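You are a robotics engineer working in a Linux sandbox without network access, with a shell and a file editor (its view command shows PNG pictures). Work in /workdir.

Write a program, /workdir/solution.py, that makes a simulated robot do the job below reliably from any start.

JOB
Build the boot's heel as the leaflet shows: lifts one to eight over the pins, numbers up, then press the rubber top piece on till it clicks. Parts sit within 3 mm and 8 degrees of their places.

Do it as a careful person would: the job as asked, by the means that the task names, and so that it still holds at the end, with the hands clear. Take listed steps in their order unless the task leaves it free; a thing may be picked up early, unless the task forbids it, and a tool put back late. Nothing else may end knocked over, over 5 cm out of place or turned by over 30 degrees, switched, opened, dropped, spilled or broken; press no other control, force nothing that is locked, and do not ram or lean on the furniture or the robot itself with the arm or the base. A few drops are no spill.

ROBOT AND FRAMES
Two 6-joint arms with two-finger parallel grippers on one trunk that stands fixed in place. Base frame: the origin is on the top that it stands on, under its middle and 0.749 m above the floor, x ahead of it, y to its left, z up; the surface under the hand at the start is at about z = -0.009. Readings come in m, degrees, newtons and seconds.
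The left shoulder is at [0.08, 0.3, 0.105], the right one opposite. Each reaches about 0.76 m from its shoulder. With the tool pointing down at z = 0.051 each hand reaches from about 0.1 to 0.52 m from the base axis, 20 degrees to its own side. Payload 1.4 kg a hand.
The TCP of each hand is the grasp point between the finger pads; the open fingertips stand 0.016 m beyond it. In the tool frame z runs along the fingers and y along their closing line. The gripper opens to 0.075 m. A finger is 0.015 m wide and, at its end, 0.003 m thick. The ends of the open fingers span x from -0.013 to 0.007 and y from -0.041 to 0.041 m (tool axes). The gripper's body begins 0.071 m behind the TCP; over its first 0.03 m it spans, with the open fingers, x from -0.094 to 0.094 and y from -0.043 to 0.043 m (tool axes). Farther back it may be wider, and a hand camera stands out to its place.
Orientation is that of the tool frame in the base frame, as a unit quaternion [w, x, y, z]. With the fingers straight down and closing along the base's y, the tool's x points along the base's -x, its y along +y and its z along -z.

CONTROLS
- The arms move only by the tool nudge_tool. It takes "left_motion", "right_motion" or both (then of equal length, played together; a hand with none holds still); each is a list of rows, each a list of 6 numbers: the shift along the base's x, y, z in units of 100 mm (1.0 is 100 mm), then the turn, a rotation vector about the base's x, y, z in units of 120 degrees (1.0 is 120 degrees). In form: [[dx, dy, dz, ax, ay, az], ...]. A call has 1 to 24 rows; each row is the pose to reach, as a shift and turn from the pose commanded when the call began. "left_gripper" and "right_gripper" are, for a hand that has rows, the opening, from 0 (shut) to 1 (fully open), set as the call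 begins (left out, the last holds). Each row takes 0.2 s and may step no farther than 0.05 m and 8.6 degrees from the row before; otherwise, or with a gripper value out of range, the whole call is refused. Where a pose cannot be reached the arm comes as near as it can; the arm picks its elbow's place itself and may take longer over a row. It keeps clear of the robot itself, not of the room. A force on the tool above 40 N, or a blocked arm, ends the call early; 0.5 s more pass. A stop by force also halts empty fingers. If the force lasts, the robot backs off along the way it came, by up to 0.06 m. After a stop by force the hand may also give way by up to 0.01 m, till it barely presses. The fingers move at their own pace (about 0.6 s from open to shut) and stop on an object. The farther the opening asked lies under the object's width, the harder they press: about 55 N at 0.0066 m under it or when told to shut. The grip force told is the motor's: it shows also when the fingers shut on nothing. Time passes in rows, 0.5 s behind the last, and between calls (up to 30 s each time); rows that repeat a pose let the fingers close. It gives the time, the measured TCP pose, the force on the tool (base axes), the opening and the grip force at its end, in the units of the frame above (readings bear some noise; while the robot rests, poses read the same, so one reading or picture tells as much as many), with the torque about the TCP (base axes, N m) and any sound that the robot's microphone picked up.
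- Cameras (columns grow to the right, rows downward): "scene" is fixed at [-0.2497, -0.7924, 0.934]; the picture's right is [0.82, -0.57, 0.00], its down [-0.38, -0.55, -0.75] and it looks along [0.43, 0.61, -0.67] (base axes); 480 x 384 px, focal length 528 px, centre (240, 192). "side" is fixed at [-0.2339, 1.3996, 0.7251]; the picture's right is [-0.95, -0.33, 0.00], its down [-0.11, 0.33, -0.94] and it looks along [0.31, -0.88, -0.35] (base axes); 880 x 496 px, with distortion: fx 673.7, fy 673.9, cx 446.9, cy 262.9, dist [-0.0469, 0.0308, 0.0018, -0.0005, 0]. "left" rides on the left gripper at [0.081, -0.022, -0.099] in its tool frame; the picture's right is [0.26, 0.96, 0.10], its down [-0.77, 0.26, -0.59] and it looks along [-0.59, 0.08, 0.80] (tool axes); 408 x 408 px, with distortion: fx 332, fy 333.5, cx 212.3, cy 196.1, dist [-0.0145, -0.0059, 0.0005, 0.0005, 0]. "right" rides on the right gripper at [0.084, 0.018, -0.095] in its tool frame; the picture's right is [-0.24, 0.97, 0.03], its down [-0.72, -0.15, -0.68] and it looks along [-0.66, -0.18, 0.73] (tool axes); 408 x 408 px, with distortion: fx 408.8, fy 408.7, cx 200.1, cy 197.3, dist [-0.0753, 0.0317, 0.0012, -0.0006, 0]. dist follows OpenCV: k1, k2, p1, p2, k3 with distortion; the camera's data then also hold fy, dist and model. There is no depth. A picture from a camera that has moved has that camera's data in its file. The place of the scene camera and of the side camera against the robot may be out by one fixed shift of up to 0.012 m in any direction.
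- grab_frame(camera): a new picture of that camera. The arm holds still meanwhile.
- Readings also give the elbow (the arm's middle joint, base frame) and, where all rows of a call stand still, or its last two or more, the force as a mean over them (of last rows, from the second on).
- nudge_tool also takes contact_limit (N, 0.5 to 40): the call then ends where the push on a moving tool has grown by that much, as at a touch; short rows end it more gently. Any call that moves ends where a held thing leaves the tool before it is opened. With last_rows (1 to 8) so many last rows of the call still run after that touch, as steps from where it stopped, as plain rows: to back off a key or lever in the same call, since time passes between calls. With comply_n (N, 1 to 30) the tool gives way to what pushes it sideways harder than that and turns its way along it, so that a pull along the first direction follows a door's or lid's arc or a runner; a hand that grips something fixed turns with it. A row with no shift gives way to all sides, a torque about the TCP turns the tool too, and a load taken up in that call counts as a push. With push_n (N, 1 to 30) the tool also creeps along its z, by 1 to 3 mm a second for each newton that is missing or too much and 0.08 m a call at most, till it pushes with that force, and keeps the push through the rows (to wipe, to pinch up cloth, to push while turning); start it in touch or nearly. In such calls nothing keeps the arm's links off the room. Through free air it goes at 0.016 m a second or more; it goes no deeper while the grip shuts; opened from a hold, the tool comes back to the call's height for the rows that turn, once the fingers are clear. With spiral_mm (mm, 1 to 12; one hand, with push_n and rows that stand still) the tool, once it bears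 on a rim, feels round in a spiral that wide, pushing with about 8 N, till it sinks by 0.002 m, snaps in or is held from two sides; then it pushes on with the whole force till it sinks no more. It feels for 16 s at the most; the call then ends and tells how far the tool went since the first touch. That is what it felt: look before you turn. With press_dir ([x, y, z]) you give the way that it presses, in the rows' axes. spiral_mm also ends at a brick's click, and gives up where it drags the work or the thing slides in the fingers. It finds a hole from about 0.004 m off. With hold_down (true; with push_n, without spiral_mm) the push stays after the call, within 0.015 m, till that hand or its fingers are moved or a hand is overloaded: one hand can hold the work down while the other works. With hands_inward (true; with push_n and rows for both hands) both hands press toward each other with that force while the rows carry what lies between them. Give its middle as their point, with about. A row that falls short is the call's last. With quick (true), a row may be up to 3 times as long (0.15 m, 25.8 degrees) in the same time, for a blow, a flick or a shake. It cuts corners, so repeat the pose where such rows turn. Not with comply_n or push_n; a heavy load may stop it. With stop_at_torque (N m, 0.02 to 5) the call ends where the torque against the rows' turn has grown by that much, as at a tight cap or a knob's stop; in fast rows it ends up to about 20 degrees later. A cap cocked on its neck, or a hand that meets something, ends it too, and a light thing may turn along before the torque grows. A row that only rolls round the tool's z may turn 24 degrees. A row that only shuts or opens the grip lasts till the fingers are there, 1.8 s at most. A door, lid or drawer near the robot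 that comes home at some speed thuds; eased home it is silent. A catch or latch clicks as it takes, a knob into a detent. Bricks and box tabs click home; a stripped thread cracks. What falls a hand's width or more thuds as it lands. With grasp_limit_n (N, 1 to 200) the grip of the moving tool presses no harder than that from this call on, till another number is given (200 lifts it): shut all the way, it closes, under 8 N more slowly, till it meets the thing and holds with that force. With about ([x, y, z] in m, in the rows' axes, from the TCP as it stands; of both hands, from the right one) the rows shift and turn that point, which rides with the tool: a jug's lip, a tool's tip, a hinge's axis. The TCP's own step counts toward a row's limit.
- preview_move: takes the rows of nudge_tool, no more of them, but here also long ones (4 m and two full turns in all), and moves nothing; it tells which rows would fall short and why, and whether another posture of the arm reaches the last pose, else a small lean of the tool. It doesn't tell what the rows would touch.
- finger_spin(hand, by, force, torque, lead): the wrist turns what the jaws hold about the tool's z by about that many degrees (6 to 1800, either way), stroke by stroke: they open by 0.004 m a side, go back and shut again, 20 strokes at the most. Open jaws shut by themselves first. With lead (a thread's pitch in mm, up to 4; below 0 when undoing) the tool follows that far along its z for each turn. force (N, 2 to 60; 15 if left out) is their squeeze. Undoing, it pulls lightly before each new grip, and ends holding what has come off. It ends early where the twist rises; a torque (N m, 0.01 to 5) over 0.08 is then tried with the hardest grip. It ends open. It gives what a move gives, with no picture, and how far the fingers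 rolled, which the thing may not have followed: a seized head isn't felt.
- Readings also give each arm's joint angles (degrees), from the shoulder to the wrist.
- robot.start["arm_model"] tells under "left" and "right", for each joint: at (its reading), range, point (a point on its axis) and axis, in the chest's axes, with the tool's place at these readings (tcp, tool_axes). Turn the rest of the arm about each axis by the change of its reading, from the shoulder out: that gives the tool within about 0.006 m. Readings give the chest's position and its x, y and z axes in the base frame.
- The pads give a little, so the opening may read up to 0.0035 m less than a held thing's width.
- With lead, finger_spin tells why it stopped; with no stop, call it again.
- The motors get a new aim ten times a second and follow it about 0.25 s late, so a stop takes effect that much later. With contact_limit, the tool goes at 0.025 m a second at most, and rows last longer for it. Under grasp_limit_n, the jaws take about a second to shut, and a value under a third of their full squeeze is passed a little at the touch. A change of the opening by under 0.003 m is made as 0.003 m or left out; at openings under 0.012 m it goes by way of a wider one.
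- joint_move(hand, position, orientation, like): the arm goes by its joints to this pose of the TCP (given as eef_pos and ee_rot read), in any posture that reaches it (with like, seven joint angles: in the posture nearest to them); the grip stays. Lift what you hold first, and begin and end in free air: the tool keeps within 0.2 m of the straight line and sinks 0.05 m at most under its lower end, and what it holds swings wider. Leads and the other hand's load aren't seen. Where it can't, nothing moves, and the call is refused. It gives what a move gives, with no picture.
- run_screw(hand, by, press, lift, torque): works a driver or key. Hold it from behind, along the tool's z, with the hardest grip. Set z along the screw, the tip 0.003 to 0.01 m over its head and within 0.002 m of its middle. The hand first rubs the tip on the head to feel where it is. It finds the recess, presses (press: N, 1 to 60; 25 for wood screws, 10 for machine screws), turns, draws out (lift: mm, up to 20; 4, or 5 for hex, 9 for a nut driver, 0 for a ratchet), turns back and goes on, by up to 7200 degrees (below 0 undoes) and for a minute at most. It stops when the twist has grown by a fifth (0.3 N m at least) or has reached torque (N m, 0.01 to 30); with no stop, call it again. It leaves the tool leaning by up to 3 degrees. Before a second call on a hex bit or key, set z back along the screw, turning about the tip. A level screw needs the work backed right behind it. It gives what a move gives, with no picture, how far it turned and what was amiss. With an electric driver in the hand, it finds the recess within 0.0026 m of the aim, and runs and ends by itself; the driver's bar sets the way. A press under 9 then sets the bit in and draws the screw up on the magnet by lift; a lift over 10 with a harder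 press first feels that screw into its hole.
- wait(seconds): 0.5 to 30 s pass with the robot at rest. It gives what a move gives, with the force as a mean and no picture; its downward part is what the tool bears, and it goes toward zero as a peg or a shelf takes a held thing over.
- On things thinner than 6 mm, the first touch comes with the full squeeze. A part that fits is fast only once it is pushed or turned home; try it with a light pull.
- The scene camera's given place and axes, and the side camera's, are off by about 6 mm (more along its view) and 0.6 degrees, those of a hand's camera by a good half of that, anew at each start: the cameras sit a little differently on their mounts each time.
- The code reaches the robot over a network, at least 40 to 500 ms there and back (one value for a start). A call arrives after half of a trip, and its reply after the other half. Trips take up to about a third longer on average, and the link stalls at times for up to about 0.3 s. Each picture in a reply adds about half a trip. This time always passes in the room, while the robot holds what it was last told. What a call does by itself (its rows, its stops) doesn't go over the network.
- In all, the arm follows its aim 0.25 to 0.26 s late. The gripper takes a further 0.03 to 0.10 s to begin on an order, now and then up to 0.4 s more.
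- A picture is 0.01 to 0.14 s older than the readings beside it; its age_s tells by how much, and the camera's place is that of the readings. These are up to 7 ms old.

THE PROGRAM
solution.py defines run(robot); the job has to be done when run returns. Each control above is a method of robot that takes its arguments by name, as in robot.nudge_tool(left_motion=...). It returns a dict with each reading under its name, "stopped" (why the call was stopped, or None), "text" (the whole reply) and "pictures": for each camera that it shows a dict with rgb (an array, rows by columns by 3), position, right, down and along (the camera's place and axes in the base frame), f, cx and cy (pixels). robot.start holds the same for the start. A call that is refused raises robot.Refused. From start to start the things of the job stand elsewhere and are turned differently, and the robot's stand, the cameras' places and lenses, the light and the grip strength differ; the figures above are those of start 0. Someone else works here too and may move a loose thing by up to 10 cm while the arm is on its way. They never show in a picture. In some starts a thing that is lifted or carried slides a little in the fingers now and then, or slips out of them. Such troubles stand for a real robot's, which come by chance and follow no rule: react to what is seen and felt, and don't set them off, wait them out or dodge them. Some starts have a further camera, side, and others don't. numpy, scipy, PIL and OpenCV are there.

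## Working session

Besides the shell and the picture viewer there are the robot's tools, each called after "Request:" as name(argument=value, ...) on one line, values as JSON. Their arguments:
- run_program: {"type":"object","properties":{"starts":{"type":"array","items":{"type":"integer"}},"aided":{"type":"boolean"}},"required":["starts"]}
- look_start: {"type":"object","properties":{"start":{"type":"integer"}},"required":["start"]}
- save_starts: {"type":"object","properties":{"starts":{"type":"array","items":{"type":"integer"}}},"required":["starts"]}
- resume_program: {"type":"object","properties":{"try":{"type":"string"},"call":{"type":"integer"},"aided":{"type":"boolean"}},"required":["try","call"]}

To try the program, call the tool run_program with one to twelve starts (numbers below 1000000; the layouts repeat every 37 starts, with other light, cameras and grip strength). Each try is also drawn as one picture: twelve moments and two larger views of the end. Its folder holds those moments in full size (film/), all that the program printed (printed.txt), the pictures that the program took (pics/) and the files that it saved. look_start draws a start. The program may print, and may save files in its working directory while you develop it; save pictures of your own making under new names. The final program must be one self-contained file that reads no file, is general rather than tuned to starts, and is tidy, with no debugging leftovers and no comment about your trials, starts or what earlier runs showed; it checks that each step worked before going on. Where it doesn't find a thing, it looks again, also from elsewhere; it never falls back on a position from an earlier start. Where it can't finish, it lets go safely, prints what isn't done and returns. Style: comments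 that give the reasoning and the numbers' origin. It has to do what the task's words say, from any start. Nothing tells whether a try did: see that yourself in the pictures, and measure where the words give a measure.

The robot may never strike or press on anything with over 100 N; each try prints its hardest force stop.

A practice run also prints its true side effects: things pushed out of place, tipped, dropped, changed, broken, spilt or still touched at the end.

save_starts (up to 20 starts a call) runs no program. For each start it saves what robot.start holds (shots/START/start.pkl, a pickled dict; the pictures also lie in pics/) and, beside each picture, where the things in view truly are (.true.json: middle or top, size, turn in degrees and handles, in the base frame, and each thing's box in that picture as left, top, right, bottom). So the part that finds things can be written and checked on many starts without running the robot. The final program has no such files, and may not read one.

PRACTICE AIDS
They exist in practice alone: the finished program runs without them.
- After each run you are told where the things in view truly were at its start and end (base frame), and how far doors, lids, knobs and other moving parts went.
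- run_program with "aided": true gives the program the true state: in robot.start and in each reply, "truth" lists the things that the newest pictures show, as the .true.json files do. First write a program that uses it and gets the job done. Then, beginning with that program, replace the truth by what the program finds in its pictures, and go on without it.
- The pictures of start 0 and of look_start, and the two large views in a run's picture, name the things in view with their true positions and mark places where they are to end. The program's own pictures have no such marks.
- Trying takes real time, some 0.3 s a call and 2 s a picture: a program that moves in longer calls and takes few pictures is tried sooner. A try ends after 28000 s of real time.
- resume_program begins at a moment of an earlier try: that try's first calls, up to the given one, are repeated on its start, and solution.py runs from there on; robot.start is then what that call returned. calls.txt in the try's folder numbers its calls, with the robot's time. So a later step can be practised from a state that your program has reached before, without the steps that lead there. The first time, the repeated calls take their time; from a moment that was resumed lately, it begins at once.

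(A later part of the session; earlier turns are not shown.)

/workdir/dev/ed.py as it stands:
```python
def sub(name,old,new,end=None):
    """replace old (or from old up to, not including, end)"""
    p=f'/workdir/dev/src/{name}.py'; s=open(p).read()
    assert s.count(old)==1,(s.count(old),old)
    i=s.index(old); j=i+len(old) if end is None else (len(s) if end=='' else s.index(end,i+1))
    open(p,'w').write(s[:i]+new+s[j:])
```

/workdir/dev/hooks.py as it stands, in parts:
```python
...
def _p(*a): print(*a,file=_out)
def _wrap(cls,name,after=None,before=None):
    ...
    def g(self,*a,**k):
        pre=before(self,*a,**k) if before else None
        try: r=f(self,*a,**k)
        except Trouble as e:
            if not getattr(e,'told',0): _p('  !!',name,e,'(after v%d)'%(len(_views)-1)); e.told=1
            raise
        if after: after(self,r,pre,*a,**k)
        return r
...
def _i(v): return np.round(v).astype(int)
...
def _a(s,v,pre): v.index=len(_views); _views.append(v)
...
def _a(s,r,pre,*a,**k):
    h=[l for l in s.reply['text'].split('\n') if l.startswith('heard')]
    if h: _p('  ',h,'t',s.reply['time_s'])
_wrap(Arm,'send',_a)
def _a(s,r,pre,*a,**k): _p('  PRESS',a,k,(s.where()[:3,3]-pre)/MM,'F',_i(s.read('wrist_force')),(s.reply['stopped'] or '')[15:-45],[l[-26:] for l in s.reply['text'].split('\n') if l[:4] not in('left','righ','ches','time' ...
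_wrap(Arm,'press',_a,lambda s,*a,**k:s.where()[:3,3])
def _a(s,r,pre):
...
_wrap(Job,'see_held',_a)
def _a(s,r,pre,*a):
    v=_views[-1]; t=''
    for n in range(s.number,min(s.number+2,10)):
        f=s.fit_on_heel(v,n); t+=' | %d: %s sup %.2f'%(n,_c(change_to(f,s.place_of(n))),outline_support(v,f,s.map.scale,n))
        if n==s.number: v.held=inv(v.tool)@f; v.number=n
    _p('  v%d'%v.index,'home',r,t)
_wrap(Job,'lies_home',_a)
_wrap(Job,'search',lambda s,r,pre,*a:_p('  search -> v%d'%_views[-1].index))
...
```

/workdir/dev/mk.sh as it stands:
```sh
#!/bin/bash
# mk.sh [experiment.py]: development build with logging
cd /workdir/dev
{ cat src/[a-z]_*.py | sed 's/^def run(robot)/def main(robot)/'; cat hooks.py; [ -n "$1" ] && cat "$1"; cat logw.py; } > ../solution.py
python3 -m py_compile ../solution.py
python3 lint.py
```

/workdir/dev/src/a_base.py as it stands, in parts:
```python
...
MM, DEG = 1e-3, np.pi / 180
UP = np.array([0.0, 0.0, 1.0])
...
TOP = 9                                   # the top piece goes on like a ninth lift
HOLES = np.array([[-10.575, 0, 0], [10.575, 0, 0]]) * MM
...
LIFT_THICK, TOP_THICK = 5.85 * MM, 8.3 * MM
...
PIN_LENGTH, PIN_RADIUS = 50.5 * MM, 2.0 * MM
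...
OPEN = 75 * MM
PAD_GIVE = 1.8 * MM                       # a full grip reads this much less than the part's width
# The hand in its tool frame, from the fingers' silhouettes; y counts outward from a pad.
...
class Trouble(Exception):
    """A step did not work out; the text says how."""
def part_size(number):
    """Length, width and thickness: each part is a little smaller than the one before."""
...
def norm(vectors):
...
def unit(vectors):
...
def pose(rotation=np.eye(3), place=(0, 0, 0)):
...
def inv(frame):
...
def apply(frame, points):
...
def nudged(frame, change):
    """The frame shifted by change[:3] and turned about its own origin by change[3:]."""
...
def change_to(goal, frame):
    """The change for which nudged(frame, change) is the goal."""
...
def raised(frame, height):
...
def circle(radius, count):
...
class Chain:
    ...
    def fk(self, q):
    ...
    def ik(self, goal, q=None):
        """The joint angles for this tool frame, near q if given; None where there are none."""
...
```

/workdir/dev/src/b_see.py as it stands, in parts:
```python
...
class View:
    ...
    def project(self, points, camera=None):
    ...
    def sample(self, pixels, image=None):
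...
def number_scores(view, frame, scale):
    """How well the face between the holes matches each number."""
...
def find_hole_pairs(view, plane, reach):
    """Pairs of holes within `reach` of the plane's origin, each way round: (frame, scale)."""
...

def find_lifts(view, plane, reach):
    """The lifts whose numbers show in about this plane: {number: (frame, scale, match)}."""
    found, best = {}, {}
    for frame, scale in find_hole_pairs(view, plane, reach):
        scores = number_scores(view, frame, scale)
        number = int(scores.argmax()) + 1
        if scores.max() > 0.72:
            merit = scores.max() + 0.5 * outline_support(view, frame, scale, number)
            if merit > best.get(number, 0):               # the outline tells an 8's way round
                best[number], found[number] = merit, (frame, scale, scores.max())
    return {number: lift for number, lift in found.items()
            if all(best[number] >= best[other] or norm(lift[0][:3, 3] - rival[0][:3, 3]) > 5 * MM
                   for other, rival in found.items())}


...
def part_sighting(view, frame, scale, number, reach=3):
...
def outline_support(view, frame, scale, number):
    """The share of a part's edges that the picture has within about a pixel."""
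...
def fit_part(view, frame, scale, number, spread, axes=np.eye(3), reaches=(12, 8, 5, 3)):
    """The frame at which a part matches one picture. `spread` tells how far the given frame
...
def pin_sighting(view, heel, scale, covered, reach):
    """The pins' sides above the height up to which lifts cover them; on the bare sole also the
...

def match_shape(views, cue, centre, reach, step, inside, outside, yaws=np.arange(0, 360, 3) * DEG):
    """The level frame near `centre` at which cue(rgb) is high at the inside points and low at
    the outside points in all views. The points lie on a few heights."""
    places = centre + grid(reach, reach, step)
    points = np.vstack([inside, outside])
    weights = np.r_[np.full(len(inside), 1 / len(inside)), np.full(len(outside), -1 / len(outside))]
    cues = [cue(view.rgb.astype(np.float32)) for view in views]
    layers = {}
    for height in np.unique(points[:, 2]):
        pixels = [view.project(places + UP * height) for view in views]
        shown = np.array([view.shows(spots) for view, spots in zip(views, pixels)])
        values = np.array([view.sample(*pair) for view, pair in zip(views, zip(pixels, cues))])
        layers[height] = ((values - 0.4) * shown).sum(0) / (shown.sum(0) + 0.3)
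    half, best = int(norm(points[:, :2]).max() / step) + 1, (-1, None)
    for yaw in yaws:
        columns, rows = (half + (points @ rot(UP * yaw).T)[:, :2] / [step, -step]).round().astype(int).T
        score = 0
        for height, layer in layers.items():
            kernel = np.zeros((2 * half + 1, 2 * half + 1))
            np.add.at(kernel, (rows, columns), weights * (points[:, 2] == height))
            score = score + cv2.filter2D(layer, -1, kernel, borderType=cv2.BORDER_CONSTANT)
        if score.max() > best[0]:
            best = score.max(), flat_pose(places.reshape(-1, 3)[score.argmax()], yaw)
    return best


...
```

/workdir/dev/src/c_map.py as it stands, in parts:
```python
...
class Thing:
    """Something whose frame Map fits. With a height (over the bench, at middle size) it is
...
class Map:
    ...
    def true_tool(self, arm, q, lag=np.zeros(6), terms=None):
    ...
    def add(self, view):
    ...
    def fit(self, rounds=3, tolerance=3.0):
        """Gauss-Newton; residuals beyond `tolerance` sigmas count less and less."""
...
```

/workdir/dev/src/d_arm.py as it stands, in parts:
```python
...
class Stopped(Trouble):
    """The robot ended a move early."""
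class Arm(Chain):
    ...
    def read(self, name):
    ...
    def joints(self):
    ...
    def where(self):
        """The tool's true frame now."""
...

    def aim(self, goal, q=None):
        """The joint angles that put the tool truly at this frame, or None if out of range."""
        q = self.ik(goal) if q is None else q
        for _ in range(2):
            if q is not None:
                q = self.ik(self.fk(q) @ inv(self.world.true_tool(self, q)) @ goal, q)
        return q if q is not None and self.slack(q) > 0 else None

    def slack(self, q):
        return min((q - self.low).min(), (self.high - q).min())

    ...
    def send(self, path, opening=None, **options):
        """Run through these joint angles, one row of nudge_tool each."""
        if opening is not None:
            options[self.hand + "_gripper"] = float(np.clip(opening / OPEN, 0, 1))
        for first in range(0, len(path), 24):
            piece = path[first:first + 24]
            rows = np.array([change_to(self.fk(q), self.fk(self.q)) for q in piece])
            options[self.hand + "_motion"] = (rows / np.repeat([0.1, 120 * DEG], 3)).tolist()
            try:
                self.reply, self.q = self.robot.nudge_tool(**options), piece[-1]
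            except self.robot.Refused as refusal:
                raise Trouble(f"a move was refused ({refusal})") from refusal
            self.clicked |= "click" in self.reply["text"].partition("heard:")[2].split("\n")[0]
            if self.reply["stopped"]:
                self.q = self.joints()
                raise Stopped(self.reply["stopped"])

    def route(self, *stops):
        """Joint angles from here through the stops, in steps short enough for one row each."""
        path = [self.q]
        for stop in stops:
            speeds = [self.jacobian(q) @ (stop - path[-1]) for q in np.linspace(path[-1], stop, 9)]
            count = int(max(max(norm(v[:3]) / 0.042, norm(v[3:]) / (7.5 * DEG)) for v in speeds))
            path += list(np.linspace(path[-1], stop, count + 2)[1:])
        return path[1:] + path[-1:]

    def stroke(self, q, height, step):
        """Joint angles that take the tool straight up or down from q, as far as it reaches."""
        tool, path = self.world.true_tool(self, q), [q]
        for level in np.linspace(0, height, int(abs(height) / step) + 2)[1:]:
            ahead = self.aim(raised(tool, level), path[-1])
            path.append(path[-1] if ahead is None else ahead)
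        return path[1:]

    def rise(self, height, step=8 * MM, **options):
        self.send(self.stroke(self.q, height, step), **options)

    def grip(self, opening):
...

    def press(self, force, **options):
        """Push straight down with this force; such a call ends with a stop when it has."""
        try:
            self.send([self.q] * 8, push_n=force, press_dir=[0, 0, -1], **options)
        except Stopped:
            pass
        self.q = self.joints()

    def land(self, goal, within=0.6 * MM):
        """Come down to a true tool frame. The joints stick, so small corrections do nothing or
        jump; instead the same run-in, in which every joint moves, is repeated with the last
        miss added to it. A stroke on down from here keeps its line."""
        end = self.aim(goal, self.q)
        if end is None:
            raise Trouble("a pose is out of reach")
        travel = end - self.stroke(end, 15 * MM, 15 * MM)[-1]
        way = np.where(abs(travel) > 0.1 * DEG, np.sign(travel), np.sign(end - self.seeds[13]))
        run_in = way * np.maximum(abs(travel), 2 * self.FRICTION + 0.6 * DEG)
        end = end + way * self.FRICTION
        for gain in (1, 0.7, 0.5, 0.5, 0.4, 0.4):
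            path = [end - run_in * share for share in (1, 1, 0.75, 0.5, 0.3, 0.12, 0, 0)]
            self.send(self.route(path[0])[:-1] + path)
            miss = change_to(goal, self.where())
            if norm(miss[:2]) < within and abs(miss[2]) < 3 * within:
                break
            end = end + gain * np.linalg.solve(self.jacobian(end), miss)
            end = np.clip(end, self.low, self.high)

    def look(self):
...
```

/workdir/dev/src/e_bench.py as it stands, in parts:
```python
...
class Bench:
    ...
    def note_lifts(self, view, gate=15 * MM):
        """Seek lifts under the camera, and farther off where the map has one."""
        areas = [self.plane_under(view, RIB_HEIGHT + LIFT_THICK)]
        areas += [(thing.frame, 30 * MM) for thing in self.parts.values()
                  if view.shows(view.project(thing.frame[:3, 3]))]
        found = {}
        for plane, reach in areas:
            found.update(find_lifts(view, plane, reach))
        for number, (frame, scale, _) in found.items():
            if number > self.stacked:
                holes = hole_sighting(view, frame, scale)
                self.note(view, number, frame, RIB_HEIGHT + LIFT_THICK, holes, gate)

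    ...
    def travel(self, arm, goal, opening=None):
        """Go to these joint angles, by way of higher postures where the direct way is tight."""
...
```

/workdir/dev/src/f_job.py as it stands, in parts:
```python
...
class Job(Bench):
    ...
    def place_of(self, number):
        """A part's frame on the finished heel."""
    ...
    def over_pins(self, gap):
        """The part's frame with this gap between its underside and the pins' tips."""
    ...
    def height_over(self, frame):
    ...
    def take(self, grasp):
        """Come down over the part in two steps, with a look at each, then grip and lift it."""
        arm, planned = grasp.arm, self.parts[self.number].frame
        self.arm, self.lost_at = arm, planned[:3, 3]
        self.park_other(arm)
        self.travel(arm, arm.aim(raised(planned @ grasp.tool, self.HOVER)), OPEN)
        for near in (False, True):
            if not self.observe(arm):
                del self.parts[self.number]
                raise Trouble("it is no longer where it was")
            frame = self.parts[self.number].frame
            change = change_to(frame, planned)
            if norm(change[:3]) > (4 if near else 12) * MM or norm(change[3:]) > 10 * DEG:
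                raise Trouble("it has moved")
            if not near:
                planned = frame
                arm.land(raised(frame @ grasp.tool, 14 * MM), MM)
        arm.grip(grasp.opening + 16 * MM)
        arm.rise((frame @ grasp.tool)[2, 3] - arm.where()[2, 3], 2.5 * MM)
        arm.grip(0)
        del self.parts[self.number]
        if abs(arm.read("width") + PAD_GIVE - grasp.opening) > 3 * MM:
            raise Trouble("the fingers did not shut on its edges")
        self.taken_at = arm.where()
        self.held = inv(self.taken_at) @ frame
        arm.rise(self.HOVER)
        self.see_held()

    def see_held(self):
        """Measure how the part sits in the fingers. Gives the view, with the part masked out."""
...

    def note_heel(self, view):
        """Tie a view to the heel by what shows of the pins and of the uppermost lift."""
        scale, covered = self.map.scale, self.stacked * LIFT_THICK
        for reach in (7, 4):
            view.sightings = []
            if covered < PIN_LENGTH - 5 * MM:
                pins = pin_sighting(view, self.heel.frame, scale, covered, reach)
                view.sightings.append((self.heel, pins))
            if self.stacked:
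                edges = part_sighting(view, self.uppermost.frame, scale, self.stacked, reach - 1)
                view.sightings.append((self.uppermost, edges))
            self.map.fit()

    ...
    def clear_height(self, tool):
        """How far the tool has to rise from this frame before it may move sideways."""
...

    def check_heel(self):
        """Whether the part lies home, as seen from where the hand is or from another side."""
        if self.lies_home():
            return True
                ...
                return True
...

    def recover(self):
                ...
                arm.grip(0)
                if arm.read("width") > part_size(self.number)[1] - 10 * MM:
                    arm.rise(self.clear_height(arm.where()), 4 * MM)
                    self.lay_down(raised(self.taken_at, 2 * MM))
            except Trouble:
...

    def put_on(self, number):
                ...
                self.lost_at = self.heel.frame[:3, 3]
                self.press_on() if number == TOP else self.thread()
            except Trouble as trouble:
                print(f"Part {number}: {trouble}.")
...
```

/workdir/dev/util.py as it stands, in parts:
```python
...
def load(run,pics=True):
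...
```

View /tmp/o.png

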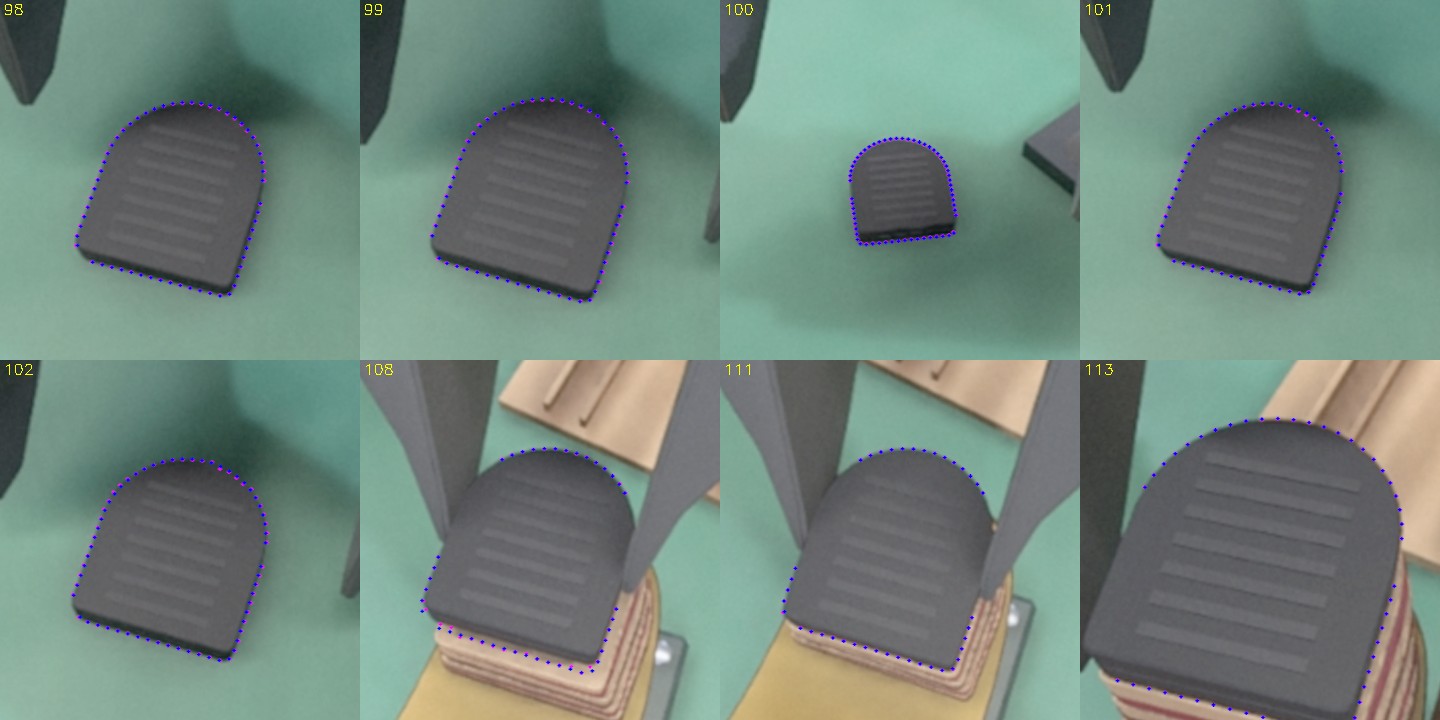

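```bash
cd /workdir/dev; export OMP_NUM_THREADS=1; python3 - <<'E'
from st import *
def show(log,a,b,h):
  for i,(n,k,r) in list(enumerate(log))[a:b]:
    if n=='grab_frame': p=r['pictures'][h]; print(i,'pic',np.round(p['position'],4)); continue
    if h+'_motion' in k: print(i,{x:y for x,y in k.items() if 'motion' not in x and x!='press_dir'},(np.array(k[h+'_motion'][-1][:3])*100).round(1),r[h+'_eef_pos'],r[h+'_width'],r[h+'_wrist_force'],r['time_s'])
log=load('/workdir/runs/014_start0',False); show(log,len(log)-17,len(log),'left')
log=load('/workdir/runs/014_start14',False); show(log,145,153,'left')
E
```

```text
399 {} [ 0.7 -0.2  1.1] [0.3106, 0.0308, 0.1818] 0.0367 [5.7, -1.2, 5.3] 934.9
400 {} [ 0.7 -0.2  0.8] [0.3111, 0.031, 0.1817] 0.0367 [4.6, 0.0, 4.6] 937.6
401 pic [ 0.32 -0.03  0.3 ]
402 {} [-0.  -0.2 -8.8] [0.3108, 0.0307, 0.1815] 0.0367 [4.4, -0.6, 7.0] 940.3
403 pic [ 0.32 -0.03  0.3 ]
404 {'push_n': 8} [0. 0. 0.] [0.3108, 0.0299, 0.1812] 0.0367 [4.3, 0.9, 10.3] 943.3
405 pic [ 0.32 -0.02  0.3 ]
406 {'push_n': 16} [0. 0. 0.] [0.3111, 0.028, 0.1762] 0.0367 [1.6, 3.7, 15.0] 946.4
407 pic [ 0.32 -0.02  0.3 ]
408 {'push_n': 24} [0. 0. 0.] [0.3108, 0.0277, 0.1734] 0.0367 [3.1, 9.1, 20.8] 949.4
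409 pic [ 0.32 -0.02  0.3 ]
410 {'push_n': 30} [0. 0. 0.] [0.3101, 0.028, 0.1673] 0.0371 [3.5, 11.4, 29.8] 952.4
411 pic [ 0.32 -0.01  0.29]
412 {'left_gripper': 1.0} [0. 0. 0.] [0.3072, 0.0227, 0.1079] 0.0749 [2.6, -1.6, 2.5] 955.0
413 {} [ 0.1  0.8 30.9] [0.3057, 0.0262, 0.1269] 0.0749 [-0.5, 0.6, -3.5] 956.7
414 pic [ 0.32 -0.03  0.24]
415 {} [-52.6 422.2 146.1] [0.254, 0.4537, 0.2792] 0.0749 [1.7, 1.1, 4.2] 961.7
145 {} [  0.1  -0.6 -17.8] [0.2129, -0.0173, 0.1861] 0.0498 [1.6, -3.5, 7.2] 322.5
146 pic [0.12 0.05 0.26]
147 {'push_n': 8, 'spiral_mm': 4} [0. 0. 0.] [0.2124, -0.0189, 0.1848] 0.0498 [0.2, 1.3, 12.4] 340.5
148 pic [0.12 0.05 0.25]
149 {} [-0.1  0.6 19.8] [0.213, -0.0193, 0.1855] 0.0498 [-1.9, 5.8, -2.3] 342.6
150 {} [1.6 2.  5. ] [0.2117, -0.0184, 0.1868] 0.0498 [-2.2, 3.9, -3.7] 344.2
151 {} [ -0.4  -0.6 -11. ] [0.2105, -0.0186, 0.1862] 0.0498 [3.2, -5.2, 9.2] 346.9
152 {} [3.6 2.8 9.2] [0.2139, -0.0141, 0.1868] 0.0498 [4.0, -5.0, 5.3] 349.6
```

```bash
cd /workdir && cat > solution.py <<'E'
import numpy as np
def run(robot):
    def sh(t,r): print(t,r['left_eef_pos'],r['left_wrist_force'],r['time_s'],(r['stopped'] or '')[-70:]); return r
    def mv(d,n,**k): return robot.nudge_tool(left_motion=[[d[0]*(i+1)/n/100,d[1]*(i+1)/n/100,d[2]*(i+1)/n/100,0,0,0] for i in range(n)],**k)
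    mv([-100,170,0],8,left_gripper=0); sh('down',mv([0,0,-95],10))
    sh('push',mv([0,0,0],10,push_n=12,press_dir=[0,0,-1]))
    sh('limit',mv([0,0,-20],10,contact_limit=0.5))
    sh('up20',mv([0,0,20],5))
    r=sh('push',mv([0,0,0],14,push_n=12,press_dir=[0,0,-1]))
    try: sh('joint',robot.joint_move(hand='left',position=r['left_eef_pos'],orientation=r['left_ee_rot'],like=r['left_joint angles']))
    except robot.Refused as e: print(e)
    sh('up20',mv([0,0,20],5))
    print(robot.preview_move(left_motion=[[0,0,0.1,0,0,0]])['text'])
    sh('up60',mv([0,0,60],5))
E
```

```text
(no output)
```

Request:
run_program(starts=[0])

```text
start 0: the program ran to its end; ended at 20 s after 10 calls; force stops 0; side effects: none; picture: runs/015_start0/film.png
truly, at the start (base frame, m): heel lift middle [0.218, -0.31, 0.011], turned 93.0 degrees; heel lift middle [0.338, 0.285, 0.011], turned 59.0 degrees; heel lift middle [0.321, -0.249, 0.011], turned -119.0 degrees; heel lift middle [0.303, 0.211, 0.011], turned 60.0 degrees; heel lift middle [0.378, 0.176, 0.011], turned 69.0 degrees; heel lift middle [0.293, -0.335, 0.011], turned -110.0 degrees; heel lift middle [0.411, 0.256, 0.011], turned 55.0 degrees; heel lift middle [0.234, -0.238, 0.011], turned 54.0 degrees; rubber top piece middle [0.153, 0.173, -0.004], turned 57.0 degrees; ribbed board middle [0.362, 0.234, 0.0], turned -111.0 degrees; ribbed board middle [0.265, -0.286, 0.0], turned -103.0 degrees; sneaker middle [0.55, -0.458, 0.038], turned 57.0 degrees; heel leaflet middle [0.568, -0.099, 0.122], turned -113.0 degrees; sealed cement tin middle [0.795, 0.199, 0.058], turned 54.0 degrees
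truly, at the end (base frame, m): heel lift middle [0.218, -0.31, 0.011], turned 93.0 degrees; heel lift middle [0.338, 0.285, 0.011], turned 59.0 degrees; heel lift middle [0.321, -0.249, 0.011], turned -119.0 degrees; heel lift middle [0.303, 0.211, 0.011], turned 60.0 degrees; heel lift middle [0.378, 0.176, 0.011], turned 69.0 degrees; heel lift middle [0.293, -0.335, 0.011], turned -110.0 degrees; heel lift middle [0.411, 0.256, 0.011], turned 55.0 degrees; heel lift middle [0.234, -0.238, 0.011], turned 54.0 degrees; rubber top piece middle [0.153, 0.173, -0.004], turned 57.0 degrees; ribbed board middle [0.265, -0.286, 0.0], turned -103.0 degrees; sneaker middle [0.55, -0.458, 0.038], turned 57.0 degrees; ribbed board middle [0.362, 0.234, 0.0], turned -111.0 degrees; heel leaflet middle [0.568, -0.099, 0.122], turned -113.0 degrees
down [0.2973, 0.4665, 0.0261] [-0.1, 0.7, 2.7] 5.2 
push [0.2976, 0.4666, 0.0073] [3.3, 1.5, 14.2] 8.0 
limit [0.2958, 0.4646, 0.0094] [3.1, 1.4, 1.3] 9.3 ommanded pose now lies on the row's line, as far along as the tool got
up20 [0.2947, 0.4636, 0.0202] [-0.2, -0.3, -2.9] 11.2 
push [0.2978, 0.466, 0.0073] [2.5, 2.6, 12.8] 14.9 
joint [0.2973, 0.466, 0.0087] [-0.8, 0.0, 1.4] 16.0 
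up20 [0.2966, 0.4655, 0.0205] [-0.2, -0.5, -2.8] 17.8 
every row is in reach
up60 [0.2967, 0.4646, 0.0811] [-0.2, -0.7, -2.9] 20.1
```

```bash
cd /workdir/dev; export OMP_NUM_THREADS=1; python3 - <<'E'
from ed import sub
# ---- arm
sub('d_arm','    def aim(self','''    def solve(self, goal, q=None):
        """The joint angles that put the tool truly at this frame, or None."""
        q = self.ik(goal) if q is None else q
        for _ in range(2):
            if q is not None:
                q = self.ik(self.fk(q) @ inv(self.world.true_tool(self, q)) @ goal, q)
        return q

    def aim(self, goal, q=None):
        """Likewise, but also None beyond a joint's range."""
        q = self.solve(goal, q)
        return q if q is not None and self.slack(q) > 0 else None

''','    def slack')
sub('d_arm','            self.clicked |=','''            heard = self.reply["text"].partition("heard:")[2].split("\\n")[0]
            self.clicked |= "snap" in heard or "click" in heard
            if self.reply["stopped"]:
                why = self.reply["stopped"]
                self.relax()
                raise Stopped(why.split(";")[0])

    def relax(self):
        """Make the measured pose the commanded one. A push leaves the command centimetres
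        beyond the work, and the hand would plunge there as soon as it opened."""
        if "is now the measured one" not in (self.reply["stopped"] or ""):
            position, orientation, like = (self.read(name).tolist()
                                           for name in ("eef_pos", "ee_rot", "joint angles"))
            try:
                self.robot.joint_move(hand=self.hand, position=position, orientation=orientation,
                                      like=like)
            except self.robot.Refused:    # a stop at a touch also takes the command back
                self.robot.nudge_tool(**{self.hand + "_motion": [[0, 0, -0.1, 0, 0, 0]]},
                                      contact_limit=0.5)
        self.q = self.joints()

''','    def route')
sub('d_arm','    def stroke(','''    def stroke(self, q, height, step):
        """Joint angles that take the tool straight up or down from q, as well as they can."""
        tool, path = self.world.true_tool(self, q), [q]
        for level in np.linspace(0, height, int(abs(height) / step) + 2)[1:]:
            ahead = self.solve(raised(tool, level), path[-1])
            path.append(path[-1] if ahead is None else np.clip(ahead, self.low, self.high))
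        return path[1:]

''','    def rise')
sub('d_arm','    def press(','''    def press(self, *forces, **options):
        """Push straight down with each force in turn, till something clicks or gives way."""
        try:
            for force in forces:
                self.send([self.q] * 12, push_n=force, press_dir=[0, 0, -1], **options)
                if self.clicked:
                    break
            self.relax()
        except Stopped:
            pass
        self.send([self.q])

''','    def land')
# ---- see
sub('b_see','def find_lifts(','''def find_lifts(view, plane, reach):
    """The lifts whose numbers show in about this plane: {number: (frame, scale)}."""
    found, best = {}, {}
    for frame, scale in find_hole_pairs(view, plane, reach):
        scores = number_scores(view, frame, scale)
        number = int(scores.argmax()) + 1
        if scores.max() > 0.8:
            merit = scores.max() + 0.5 * outline_support(view, frame, scale, number)
            if merit > best.get(number, 0):               # the outline tells an 8's way round
                best[number], found[number] = merit, (frame, scale)
''','    return {number: lift for')
sub('e_bench','for number, (frame, scale, _) in','for number, (frame, scale) in')
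sub('b_see','def match_shape(','''def pins_in_holes(view, frame, scale):
    """Whether both holes of a lift are filled with steel, which is bluer than the leather."""
    def blueness(points):
        red, _, blue = view.sample(view.project(apply(frame, (HOLES[:, None] + points) * scale))).mean(1).T
        return np.log((blue + 8) / (red + 8))
    beside = np.array([[0, y, 0] for y in (-7, -5.5, 5.5, 7)]) * MM
    return (blueness(circle(0.7 * MM, 6) + MM * UP) - blueness(beside)).min() > 0.12


def match_shape(''')
# ---- job
sub('f_job','''        if abs(arm.read("width") + PAD_GIVE - grasp.opening) > 3 * MM:''','''        if not -MM < grasp.opening - arm.read("width") < GIVE:''')
sub('a_base','PAD_GIVE = 1.8 * MM                       # a full grip reads this much less than the part\'s width','GIVE = 7 * MM                             # a full grip reads 2 mm under leather, 5 under rubber')
sub('f_job','    def note_heel(','''    def note_heel(self, view, shift=np.zeros(3)):
        """Tie a view to the heel by what shows of the pins and of the uppermost lift. `shift`
        tells where these are to be sought, if not where the map has them."""
        scale, covered = self.map.scale, self.stacked * LIFT_THICK
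        for moved, reach in ((pose(place=shift), 4 if self.stacked else 9), (np.eye(4), 3)):
            view.sightings = []
            if covered < PIN_LENGTH - 5 * MM:
                pins = pin_sighting(view, moved @ self.heel.frame, scale, covered, reach + 1)
                view.sightings.append((self.heel, pins))
            if self.stacked:
                edges = part_sighting(view, moved @ self.uppermost.frame, scale, self.stacked, reach)
                view.sightings.append((self.uppermost, edges))
            self.map.fit(1, 30)
            self.map.fit(2)

    def approach(self):
        """Carry the part to over the heel, so high that the uppermost lift shows under it."""
        arm = self.arm
        q = arm.aim(self.over_pins(20 * MM) @ inv(self.held))
        if q is not None:
            q = arm.stroke(q, max(self.stacked - 2, 0) * LIFT_THICK, 10 * MM)[-1]
        self.travel(arm, q)
        view = self.see_held()
        if self.stacked:
            match, shift = find_number(view, self.uppermost.frame, self.map.scale, self.stacked)
            if match > NUMBER_MATCH:
                self.note_heel(view, shift)

    def line_up(self, beyond):
        """Hold the part just over the pins, or that far beyond them as the camera looks. One
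        picture shows both, so the arm's errors cancel."""
        arm, unread = self.arm, np.zeros(6)       # what the picture shows and the readings do not
        aside = beyond * unit((arm.where() @ (self.held - arm.mount))[:3, 3] * [1, 1, 0])
        for _ in range(4):
            goal = nudged(self.over_pins(6 * MM) @ inv(self.held), np.r_[aside, 0, 0, 0] - unread)
            arm.land(goal)
            view = self.see_held()
            self.note_heel(view)
            unread = change_to(view.tool, arm.where())
            if norm(change_to(self.heel.frame, view.tool @ self.held)[:2] + aside[:2]) < 0.7 * MM:
                break

    def set_on_pins(self):
        """Set the part down on the pins, again and again for as long as the caller asks. The
        holes find the pins from 1.8 mm off. The camera is better than that across its view but
        not along it, so each further try lies nearer or farther. A part that comes to rest
        lower than expected is nearer than it seemed, which tells the side to try first."""
        arm, side = self.arm, 0
        self.approach()
        for beyond in np.array([0, 2.5, -2.5, 0, 5, -5]) * MM:
            self.line_up(side * beyond)
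            arm.rise(-min(19 * MM, self.height_over(self.place_of(self.number))), 2 * MM)
            side = side or (1 if self.height_over(self.over_pins(0)) < 0 else -1)
            yield
            arm.rise(-self.height_over(self.over_pins(25 * MM)), 4 * MM)
        raise Trouble("its holes do not find the pins")

    def is_threaded(self):
        view, depth = self.see_held(), -self.height_over(self.over_pins(0))
        return depth > 11 * MM or (depth > 3 * MM
                                   and pins_in_holes(view, view.tool @ self.held, self.map.scale))

    def thread(self):
        """Bring a lift down the pins, to just over the stack."""
        for _ in self.set_on_pins():
            if self.is_threaded():
                break
            self.arm.press(8, spiral_mm=4)
            if self.is_threaded():
                break
        self.arm.rise(min(MM - self.height_over(self.place_of(self.number)), 0), 4 * MM)

    def press_on(self):
        """Feel the top piece onto the pins' tips, then press harder and harder till it clicks."""
        arm = self.arm
        for _ in self.set_on_pins():
            arm.press(8, spiral_mm=3)
            if not arm.clicked:
                arm.press(16, 24, 30, 30)
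            if arm.clicked:
                break

    def let_go(self):
        self.held = None
        self.arm.grip(OPEN)
        self.arm.rise(self.HOVER)

    def rise_clear(self):
        """Go straight up till the hand may move sideways; it stays some 12 mm under its command."""
        place = self.map.true_tool(self.arm, self.arm.q)[:3, 3]
        at_heel = norm((place - self.heel.frame[:3, 3])[:2]) < 0.06
        height = (self.heel.frame[2, 3] + 0.105 if at_heel else self.map.bench + 0.08) - place[2]
        if height > 0:
            self.arm.rise(height)

    def lies_home(self):
        """Look whether the part lies in its place on the heel, and if so book it."""
        view, place, scale = self.arm.look(), self.place_of(self.number), self.map.scale
        self.map.add(view)
        self.rise_clear()
        if self.number == TOP:
            frame = fit_part(view, place, scale, TOP, [MM, MM, MM, DEG / 2, DEG / 2, 3 * DEG])
            if self.arm.clicked and outline_support(view, frame, scale, TOP) > 0.6:
                self.stacked = TOP
        else:
            match, shift = find_number(view, place, scale, self.number, 3 * MM)
            if match > NUMBER_MATCH:
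                self.stacked = self.number
                self.uppermost = Thing(place, self.number * LIFT_THICK, heel=self.heel)
                self.note_heel(view, shift)
        return self.stacked == self.number

''','    def check_heel')
sub('f_job','''                if arm.read("width") > part_size(self.number)[1] - 10 * MM:
                    arm.rise(self.clear_height(arm.where()), 4 * MM)
''','''                if arm.read("width") > part_size(self.number)[1] * self.map.scale - GIVE:
                    self.rise_clear()
''')
sub('f_job','''                self.press_on() if number == TOP else self.thread()
''','''                (self.press_on if number == TOP else self.thread)()
                self.let_go()
''')
sub('f_job','''        self.arm, self.lost_at = arm, planned[:3, 3]
''','''        self.arm, self.lost_at, arm.clicked = arm, planned[:3, 3], False
''')
sub('a_base','''"""

OPEN''','''"""
NUMBER_MATCH = 0.86                       # on the pins the right number scores over 0.9

OPEN''')
s=open('hooks.py').read()
i=s.index("def _a(s,r,pre,*a):\n    v=_views[-1]"); j=s.index("_wrap(Job,'lies_home'")
s=s[:i]+'''def _a(s,r,pre,*a):
    v=_views[-1]; v.held=inv(v.tool)@s.place_of(s.number); v.number=s.number; _p('  v%d'%v.index,'home',r)
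_fn=find_number
def find_number(v,f,sc,n,*a):
    r=_fn(v,f,sc,n,*a); _p('  v%d'%v.index,'number',n,'%.2f'%r[0],r[1][:2]/MM); return r
_wrap(Job,'is_threaded',lambda s,r,pre:_p('  threaded',r))
'''+s[j:]
s=s.replace("_p('  !!',name,e,","'it sank' in str(e) or _p('  !!',name,e,")
i=s.index("def _a(s,r,pre,*a,**k): _p('  PRESS'"); j=s.index("_wrap(Arm,'press'")
s=s[:i]+"def _a(s,r,pre,*a,**k): _p('  PRESS',a,k,(s.where()[:3,3]-pre)/MM,s.clicked)\n"+s[j:]
s=s.replace("_p('  ',h,'t',s.reply['time_s'])","_p('  ',h,'t',s.reply['time_s'],'F',_i(s.read('wrist_force')))")
open('hooks.py','w').write(s)
E
./mk.sh; cat > sum.py <<'E'
"""one line per part"""
import sys,glob,re
for d in sorted(glob.glob('/workdir/runs/%s_start*'%sys.argv[1]),key=lambda d:int(d.split('start')[1])):
    out=''
    try: L=open(d+'/trace.txt').read().split('\n')
    except OSError: continue
    for l in L:
        w=l.split()
        if not w: continue
        if l[0]!=' ': out+=' | %s%s%s/%s%s '%(w[0],w[1][0].upper(),w[2],w[3],'r' if 'REST' in l else '')
        elif w[0]=='threaded': out+='T' if w[1]=='True' else 'x'
        elif w[0]=='PRESS': out+='s' if 'spiral' in l else 'P'
        elif 'heard' in l: out+='<%s %s>'%(l.split("heard: ")[1].split("'")[0],l.split()[-1][:-1])
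        elif w[0]=='!!': out+='!(%s)'%' '.join(w[2:]).replace('after ','').replace('stopped in row ','')[-60:]
        elif w[0]=='search': out+='?'+w[-1]
        elif w[1]=='home' and w[2]=='False': out+='[nohome %s]'%w[0]
        elif w[1]=='number' and float(w[3])<0.9: out+='[n%s %s]'%(w[3],w[0])
    print(d.split('start')[1],out)
E
```

```text
UNUSED tilt_of
```

Request:
run_program(starts=[14,21,28,3,7,9], aided=true)

```text
start 14: the program ran to its end; ended at 797 s after 373 calls; force stops 1, the hardest at 44 N; side effects: none; picture: runs/016_start14/film.png
truly, at the start (base frame, m): heel lift middle [0.41, -0.395, 0.019], turned 174.0 degrees; heel lift middle [0.078, 0.085, 0.019], turned 145.0 degrees; heel lift middle [0.199, 0.084, 0.019], turned 121.0 degrees; heel lift middle [0.133, 0.027, 0.019], turned -23.0 degrees; heel lift middle [0.362, -0.286, 0.019], turned -10.0 degrees; heel lift middle [0.44, -0.317, 0.019], turned -35.0 degrees; heel lift middle [0.334, -0.369, 0.019], turned 154.0 degrees; heel lift middle [0.145, 0.149, 0.019], turned -56.0 degrees; rubber top piece middle [0.016, -0.171, 0.003], turned 171.0 degrees; ribbed board middle [0.383, -0.342, 0.008], turned -24.0 degrees; sealed cement tin middle [0.333, 0.487, 0.059], turned 86.0 degrees; heel leaflet middle [0.514, 0.142, 0.134], turned -46.0 degrees; ribbed board middle [0.14, 0.083, 0.008], turned -48.0 degrees
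truly, at the end (base frame, m): heel lift middle [0.214, -0.021, 0.121], turned -46.0 degrees; heel lift middle [0.214, -0.022, 0.126], turned -47.0 degrees; heel lift middle [0.215, -0.022, 0.132], turned -46.0 degrees; heel lift middle [0.215, -0.023, 0.137], turned -44.0 degrees; heel lift middle [0.216, -0.024, 0.143], turned -45.0 degrees; heel lift middle [0.217, -0.024, 0.148], turned -46.0 degrees; heel lift middle [0.217, -0.025, 0.154], turned -46.0 degrees; heel lift middle [0.218, -0.026, 0.159], turned -46.0 degrees; rubber top piece middle [0.016, -0.171, 0.003], turned 171.0 degrees; sealed cement tin middle [0.333, 0.487, 0.059], turned 86.0 degrees; ribbed board middle [0.384, -0.342, 0.008], turned -24.0 degrees
Part 9: the fingers did not shut on its edges.
Not done: parts 9 to 9 are not on the heel; stopped in row 22 (right hand): the force on the tool passed its limit at 44 N (the readings are from after the stop).

start 21: the program ran to its end; ended at 1041 s after 517 calls; force stops 0; side effects: none; picture: runs/016_start21/film.png
truly, at the start (base frame, m): heel lift middle [0.201, -0.093, 0.009], turned 46.0 degrees; heel lift middle [0.236, 0.403, 0.009], turned 91.0 degrees; heel lift middle [0.243, 0.489, 0.009], turned 82.0 degrees; heel lift middle [0.312, -0.053, 0.009], turned 44.0 degrees; heel lift middle [0.326, 0.404, 0.009], turned -121.0 degrees; heel lift middle [0.281, -0.141, 0.009], turned 72.0 degrees; heel lift middle [0.233, -0.019, 0.009], turned -136.0 degrees; heel lift middle [0.329, 0.488, 0.009], turned -102.0 degrees; rubber top piece middle [0.46, 0.638, -0.005], turned 160.0 degrees; sneaker middle [0.568, -0.307, 0.037], turned 106.0 degrees; ribbed board middle [0.282, 0.447, -0.001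], turned -94.0 degrees; ribbed board middle [0.257, -0.079, -0.001], turned -114.0 degrees
truly, at the end (base frame, m): heel lift middle [0.356, 0.256, 0.116], turned -103.0 degrees; heel lift middle [0.355, 0.255, 0.121], turned -101.0 degrees; heel lift middle [0.356, 0.254, 0.127], turned -101.0 degrees; heel lift middle [0.355, 0.254, 0.133], turned -101.0 degrees; heel lift middle [0.355, 0.253, 0.138], turned -103.0 degrees; heel lift middle [0.355, 0.252, 0.144], turned -102.0 degrees; heel lift middle [0.355, 0.251, 0.15], turned -101.0 degrees; heel lift middle [0.355, 0.251, 0.155], turned -101.0 degrees; rubber top piece middle [0.355, 0.25, 0.164], turned -100.0 degrees; ribbed board middle [0.287, 0.462, -0.001], turned -94.0 degrees
The heel is built: eight lifts, and the top piece has clicked home.

start 28: the program ran to its end; ended at 762 s after 339 calls; force stops 0; side effects: none; picture: runs/016_start28/film.png
truly, at the start (base frame, m): heel lift middle [0.437, -0.591, 0.012], turned -66.0 degrees; heel lift middle [0.329, -0.07, 0.012], turned -114.0 degrees; heel lift middle [0.237, -0.063, 0.012], turned -102.0 degrees; heel lift middle [0.507, -0.489, 0.012], turned -79.0 degrees; heel lift middle [0.239, 0.019, 0.012], turned 84.0 degrees; heel lift middle [0.527, -0.572, 0.012], turned -81.0 degrees; heel lift middle [0.333, 0.015, 0.012], turned -98.0 degrees; heel lift middle [0.427, -0.524, 0.012], turned 94.0 degrees; rubber top piece middle [0.503, -0.145, -0.003], turned 125.0 degrees; sealed cement tin middle [0.536, 0.29, 0.053], turned 75.0 degrees; ribbed board middle [0.284, -0.028, 0.001], turned -93.0 degrees; ribbed board middle [0.477, -0.544, 0.001], turned -77.0 degrees; heel leaflet middle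 [0.667, -0.059, 0.135], turned -51.0 degrees
truly, at the end (base frame, m): heel lift middle [0.347, -0.208, 0.121], turned -55.0 degrees; heel lift middle [0.347, -0.209, 0.126], turned -55.0 degrees; heel lift middle [0.348, -0.21, 0.132], turned -55.0 degrees; heel lift middle [0.349, -0.211, 0.138], turned -55.0 degrees; heel lift middle [0.349, -0.211, 0.144], turned -58.0 degrees; heel lift middle [0.394, -0.24, 0.13], turned -58.0 degrees; heel lift middle [0.335, 0.02, 0.012], turned -98.0 degrees; heel lift middle [0.428, -0.525, 0.012], turned 94.0 degrees; rubber top piece middle [0.503, -0.145, -0.003], turned 125.0 degrees; sealed cement tin middle [0.536, 0.29, 0.053], turned 75.0 degrees; ribbed board middle [0.478, -0.545, 0.001], turned -77.0 degrees
Part 6: stopped in row 12 (right hand): the held thing left the tool.
Not done: parts 6 to 9 are not on the heel; no arm can bring it to the heel.

start 3: the program ran to its end; ended at 734 s after 396 calls; force stops 0; side effects: none; picture: runs/016_start3/film.png
truly, at the start (base frame, m): heel lift middle [0.251, -0.217, 0.014], turned -85.0 degrees; heel lift middle [0.411, 0.201, 0.014], turned 70.0 degrees; heel lift middle [0.341, 0.314, 0.014], turned 58.0 degrees; heel lift middle [0.34, -0.131, 0.014], turned -90.0 degrees; heel lift middle [0.321, 0.232, 0.014], turned -88.0 degrees; heel lift middle [0.343, -0.22, 0.014], turned -98.0 degrees; heel lift middle [0.251, -0.134, 0.014], turned -85.0 degrees; heel lift middle [0.437, 0.289, 0.014], turned 73.0 degrees; rubber top piece middle [0.277, 0.515, 0.0], turned 4.0 degrees; ribbed board middle [0.382, 0.259, 0.003], turned -106.0 degrees; ribbed board middle [0.298, -0.179, 0.003], turned -89.0 degrees; heel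 leaflet middle [0.639, 0.112, 0.123], turned -79.0 degrees; sealed cement tin middle [0.649, 0.509, 0.059], turned -9.0 degrees; sneaker middle [0.722, -0.255, 0.044], turned 47.0 degrees
truly, at the end (base frame, m): heel lift middle [0.302, 0.104, 0.124], turned -77.0 degrees; heel lift middle [0.302, 0.104, 0.129], turned -77.0 degrees; heel lift middle [0.302, 0.103, 0.135], turned -78.0 degrees; heel lift middle [0.324, -0.155, 0.013], turned 89.0 degrees; heel lift middle [0.321, 0.232, 0.014], turned -88.0 degrees; heel lift middle [0.343, -0.221, 0.014], turned -98.0 degrees; heel lift middle [0.251, -0.135, 0.014], turned -85.0 degrees; heel lift middle [0.436, 0.289, 0.014], turned 73.0 degrees; rubber top piece middle [0.277, 0.515, 0.0], turned 4.0 degrees; ribbed board middle [0.381, 0.259, 0.003], turned -106.0 degrees; ribbed board middle [0.298, -0.179, 0.003], turned -89.0 degrees
Part 1: it does not sit well in the fingers.
Part 4: it does not sit well in the fingers.
Part 4: it is no longer where it was.
Not done: parts 4 to 9 are not on the heel; it is nowhere to be seen.

start 7: the program ran to its end; ended at 594 s after 315 calls; force stops 10, the hardest at 46 N; side effects: none; picture: runs/016_start7/film.png
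truly, at the start (base frame, m): heel lift middle [0.179, -0.123, 0.011], turned -101.0 degrees; heel lift middle [0.299, -0.094, 0.011], turned 53.0 degrees; heel lift middle [0.26, -0.171, 0.011], turned 41.0 degrees; heel lift middle [0.296, 0.475, 0.011], turned -128.0 degrees; heel lift middle [0.286, 0.348, 0.011], turned -157.0 degrees; heel lift middle [0.223, -0.052, 0.011], turned 61.0 degrees; heel lift middle [0.231, 0.427, 0.011], turned 20.0 degrees; heel lift middle [0.347, 0.396, 0.011], turned -141.0 degrees; rubber top piece middle [0.401, 0.556, -0.003], turned 19.0 degrees; sneaker middle [0.353, -0.457, 0.04], turned -3.0 degrees; ribbed board middle [0.239, -0.11, 0.0], turned -119.0 degrees; ribbed board middle [0.289, 0.41, 0.0], turned -145.0 degrees; heel leaflet middle [0.538, -0.061, 0.133], turned -126.0 degrees
truly, at the end (base frame, m): heel lift middle [0.313, 0.17, 0.123], turned -122.0 degrees; heel lift middle [0.312, 0.17, 0.129], turned -121.0 degrees; heel lift middle [0.312, 0.168, 0.135], turned -121.0 degrees; heel lift middle [0.312, 0.168, 0.141], turned -121.0 degrees; heel lift middle [0.311, 0.167, 0.147], turned -121.0 degrees; heel lift middle [0.223, -0.052, 0.011], turned 61.0 degrees; heel lift middle [0.231, 0.427, 0.011], turned 20.0 degrees; heel lift middle [0.347, 0.396, 0.011], turned -141.0 degrees; rubber top piece middle [0.401, 0.556, -0.003], turned 19.0 degrees; sneaker middle [0.353, -0.457, 0.04], turned -3.0 degrees; ribbed board middle [0.289, 0.41, 0.0], turned -145.0 degrees
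Part 6: stopped in row 8 (right hand): the force on the tool passed its limit at 40 N (the readings are from after the stop).
Part 6: stopped in row 9 (right hand): the force on the tool passed its limit at 45 N (the readings are from after the stop).
Part 6: stopped in row 9 (right hand): the force on the tool passed its limit at 46 N (the readings are from after the stop).
Part 6: stopped in row 5 (right hand): the force on the tool passed its limit at 40 N (the readings are from after the stop).
Part 6: stopped in row 7 (right hand): the force on the tool passed its limit at 43 N (the readings are from after the stop).
Part 6: stopped in row 9 (right hand): the force on the tool passed its limit at 45 N (the readings are from after the stop).
Part 6: stopped in row 5 (right hand): the force on the tool passed its limit at 40 N (the readings are from after the stop).
Part 6: stopped in row 7 (right hand): the force on the tool passed its limit at 46 N (the readings are from after the stop).
Part 6: stopped in row 9 (right hand): the force on the tool passed its limit at 45 N (the readings are from after the stop).
Part 6: stopped in row 4 (right hand): the force on the tool passed its limit at 40 N (the readings are from after the stop).
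Not done: parts 6 to 9 are not on the heel; ten attempts have failed.

start 9: the program ran to its end; ended at 775 s after 403 calls; force stops 0; side effects: none; picture: runs/016_start9/film.png
truly, at the start (base frame, m): heel lift middle [0.234, 0.139, 0.011], turned 106.0 degrees; heel lift middle [0.294, -0.323, 0.011], turned -87.0 degrees; heel lift middle [0.195, -0.39, 0.011], turned 64.0 degrees; heel lift middle [0.147, 0.21, 0.011], turned 94.0 degrees; heel lift middle [0.157, 0.123, 0.011], turned -77.0 degrees; heel lift middle [0.272, -0.406, 0.011], turned -81.0 degrees; heel lift middle [0.227, 0.221, 0.011], turned -81.0 degrees; heel lift middle [0.206, -0.321, 0.011], turned 85.0 degrees; rubber top piece middle [0.199, 0.426, -0.004], turned 91.0 degrees; ribbed board middle [0.242, -0.366, 0.0], turned -99.0 degrees; ribbed board middle [0.191, 0.172, 0.0], turned -82.0 degrees; sealed cement tin middle [0.689, 0.384, 0.056], turned -12.0 degrees; sneaker middle [0.714, -0.439, 0.039], turned 107.0 degrees; heel leaflet middle [0.67, -0.038, 0.126], turned -74.0 degrees
truly, at the end (base frame, m): heel lift middle [0.318, 0.004, 0.115], turned -83.0 degrees; heel lift middle [0.318, 0.003, 0.12], turned -83.0 degrees; heel lift middle [0.317, 0.002, 0.126], turned -81.0 degrees; heel lift middle [0.318, 0.001, 0.131], turned -80.0 degrees; heel lift middle [0.318, 0.0, 0.137], turned -80.0 degrees; heel lift middle [0.318, 0.0, 0.143], turned -80.0 degrees; heel lift middle [0.318, -0.001, 0.148], turned -81.0 degrees; heel lift middle [0.318, -0.001, 0.154], turned -81.0 degrees; rubber top piece middle [0.318, -0.002, 0.162], turned -81.0 degrees; ribbed board middle [0.242, -0.362, 0.0], turned -98.0 degrees; ribbed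 board middle [0.191, 0.168, 0.0], turned -81.0 degrees
The heel is built: eight lifts, and the top piece has clicked home.
```

```bash
cd /workdir/dev; python3 sum.py 016
```

```text
3  | 1R180/30 xsx!(it does not sit well in the fingers (v42)) | 1R180/30 xsT | 2L0/18 T | 3L0/18 T | 4R180/30 !(it does not sit well in the fingers (v72)) | 4R180/30 !(it is no longer where it was (v74))!(it is nowhere to be seen (v135))
7  | 1L90/18 T | 2R0/12r  | 2L90/12 T | 3R-90/0r  | 3L90/18 xsT | 4L90/18 T | 5L90/18 T | 6R0/30r !(sed its limit at 40 N (the readings are from the stop) (v79)) | 6R0/30r !(sed its limit at 45 N (the readings are from the stop) (v80)) | 6R0/30r !(sed its limit at 46 N (the readings are from the stop) (v81)) | 6R0/30r !(sed its limit at 40 N (the readings are from the stop) (v81)) | 6R0/30r !(sed its limit at 43 N (the readings are from the stop) (v82)) | 6R0/30r !(sed its limit at 45 N (the readings are from the stop) (v83)) | 6R0/30r !(sed its limit at 40 N (the readings are from the stop) (v83)) | 6R0/30r !(sed its limit at 46 N (the readings are from the stop) (v84)) | 6R0/30r !(sed its limit at 45 N (the readings are from the stop) (v85)) | 6R0/30r !(sed its limit at 40 N (the readings are from the stop) (v85))
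9  | 1L-90/-12 xsT | 2R90/30 xsT | 3R180/36 T | 4L-90/-12 [n0.00 v63]T | 5L-90/-12 [n0.25 v71]T | 6R90/30 T | 7L0/18 T | 8R180/0r  | 8R180/36 xsT | 9L0/18 [n0.00 v107]s
14  | 1R90/18 xsT | 2L180/-12r  | 2L0/18 xsT | 3L-90/-12r  | 3L0/18 xsT | 4L0/18 T | 5R90/18 xsT | 6R90/18 xsT | 7R90/18 xsT | 8R90/18 T | 9R180/-12r !(the fingers did not shut on its edges (v107))!(ed its limit at 44 N (the readings are from the stop) (v114))
21  | 1R0/0r  | 1L90/12 xsT | 2L0/0r  | 2L90/12 T | 3L0/0r  | 3L90/12 T | 4R0/12r  | 4L90/12 T | 5L90/12 T | 6R0/-6r  | 6L90/18 xsT | 7L90/12 T | 8L90/12 [n0.56 v117]xsxxsxT | 9L0/-12r  | 9L90/24 [n0.28 v135]s<snap 25>P
28  | 1R90/24 xsT | 2R90/18 T | 3R90/18 xsT | 4R90/18 xsT | 5L180/0r  | 5R90/18 xsT | 6R90/30 !(12 (right hand): the held thing left the tool (v79))?v112!(no arm can bring it to the heel (v112))
```

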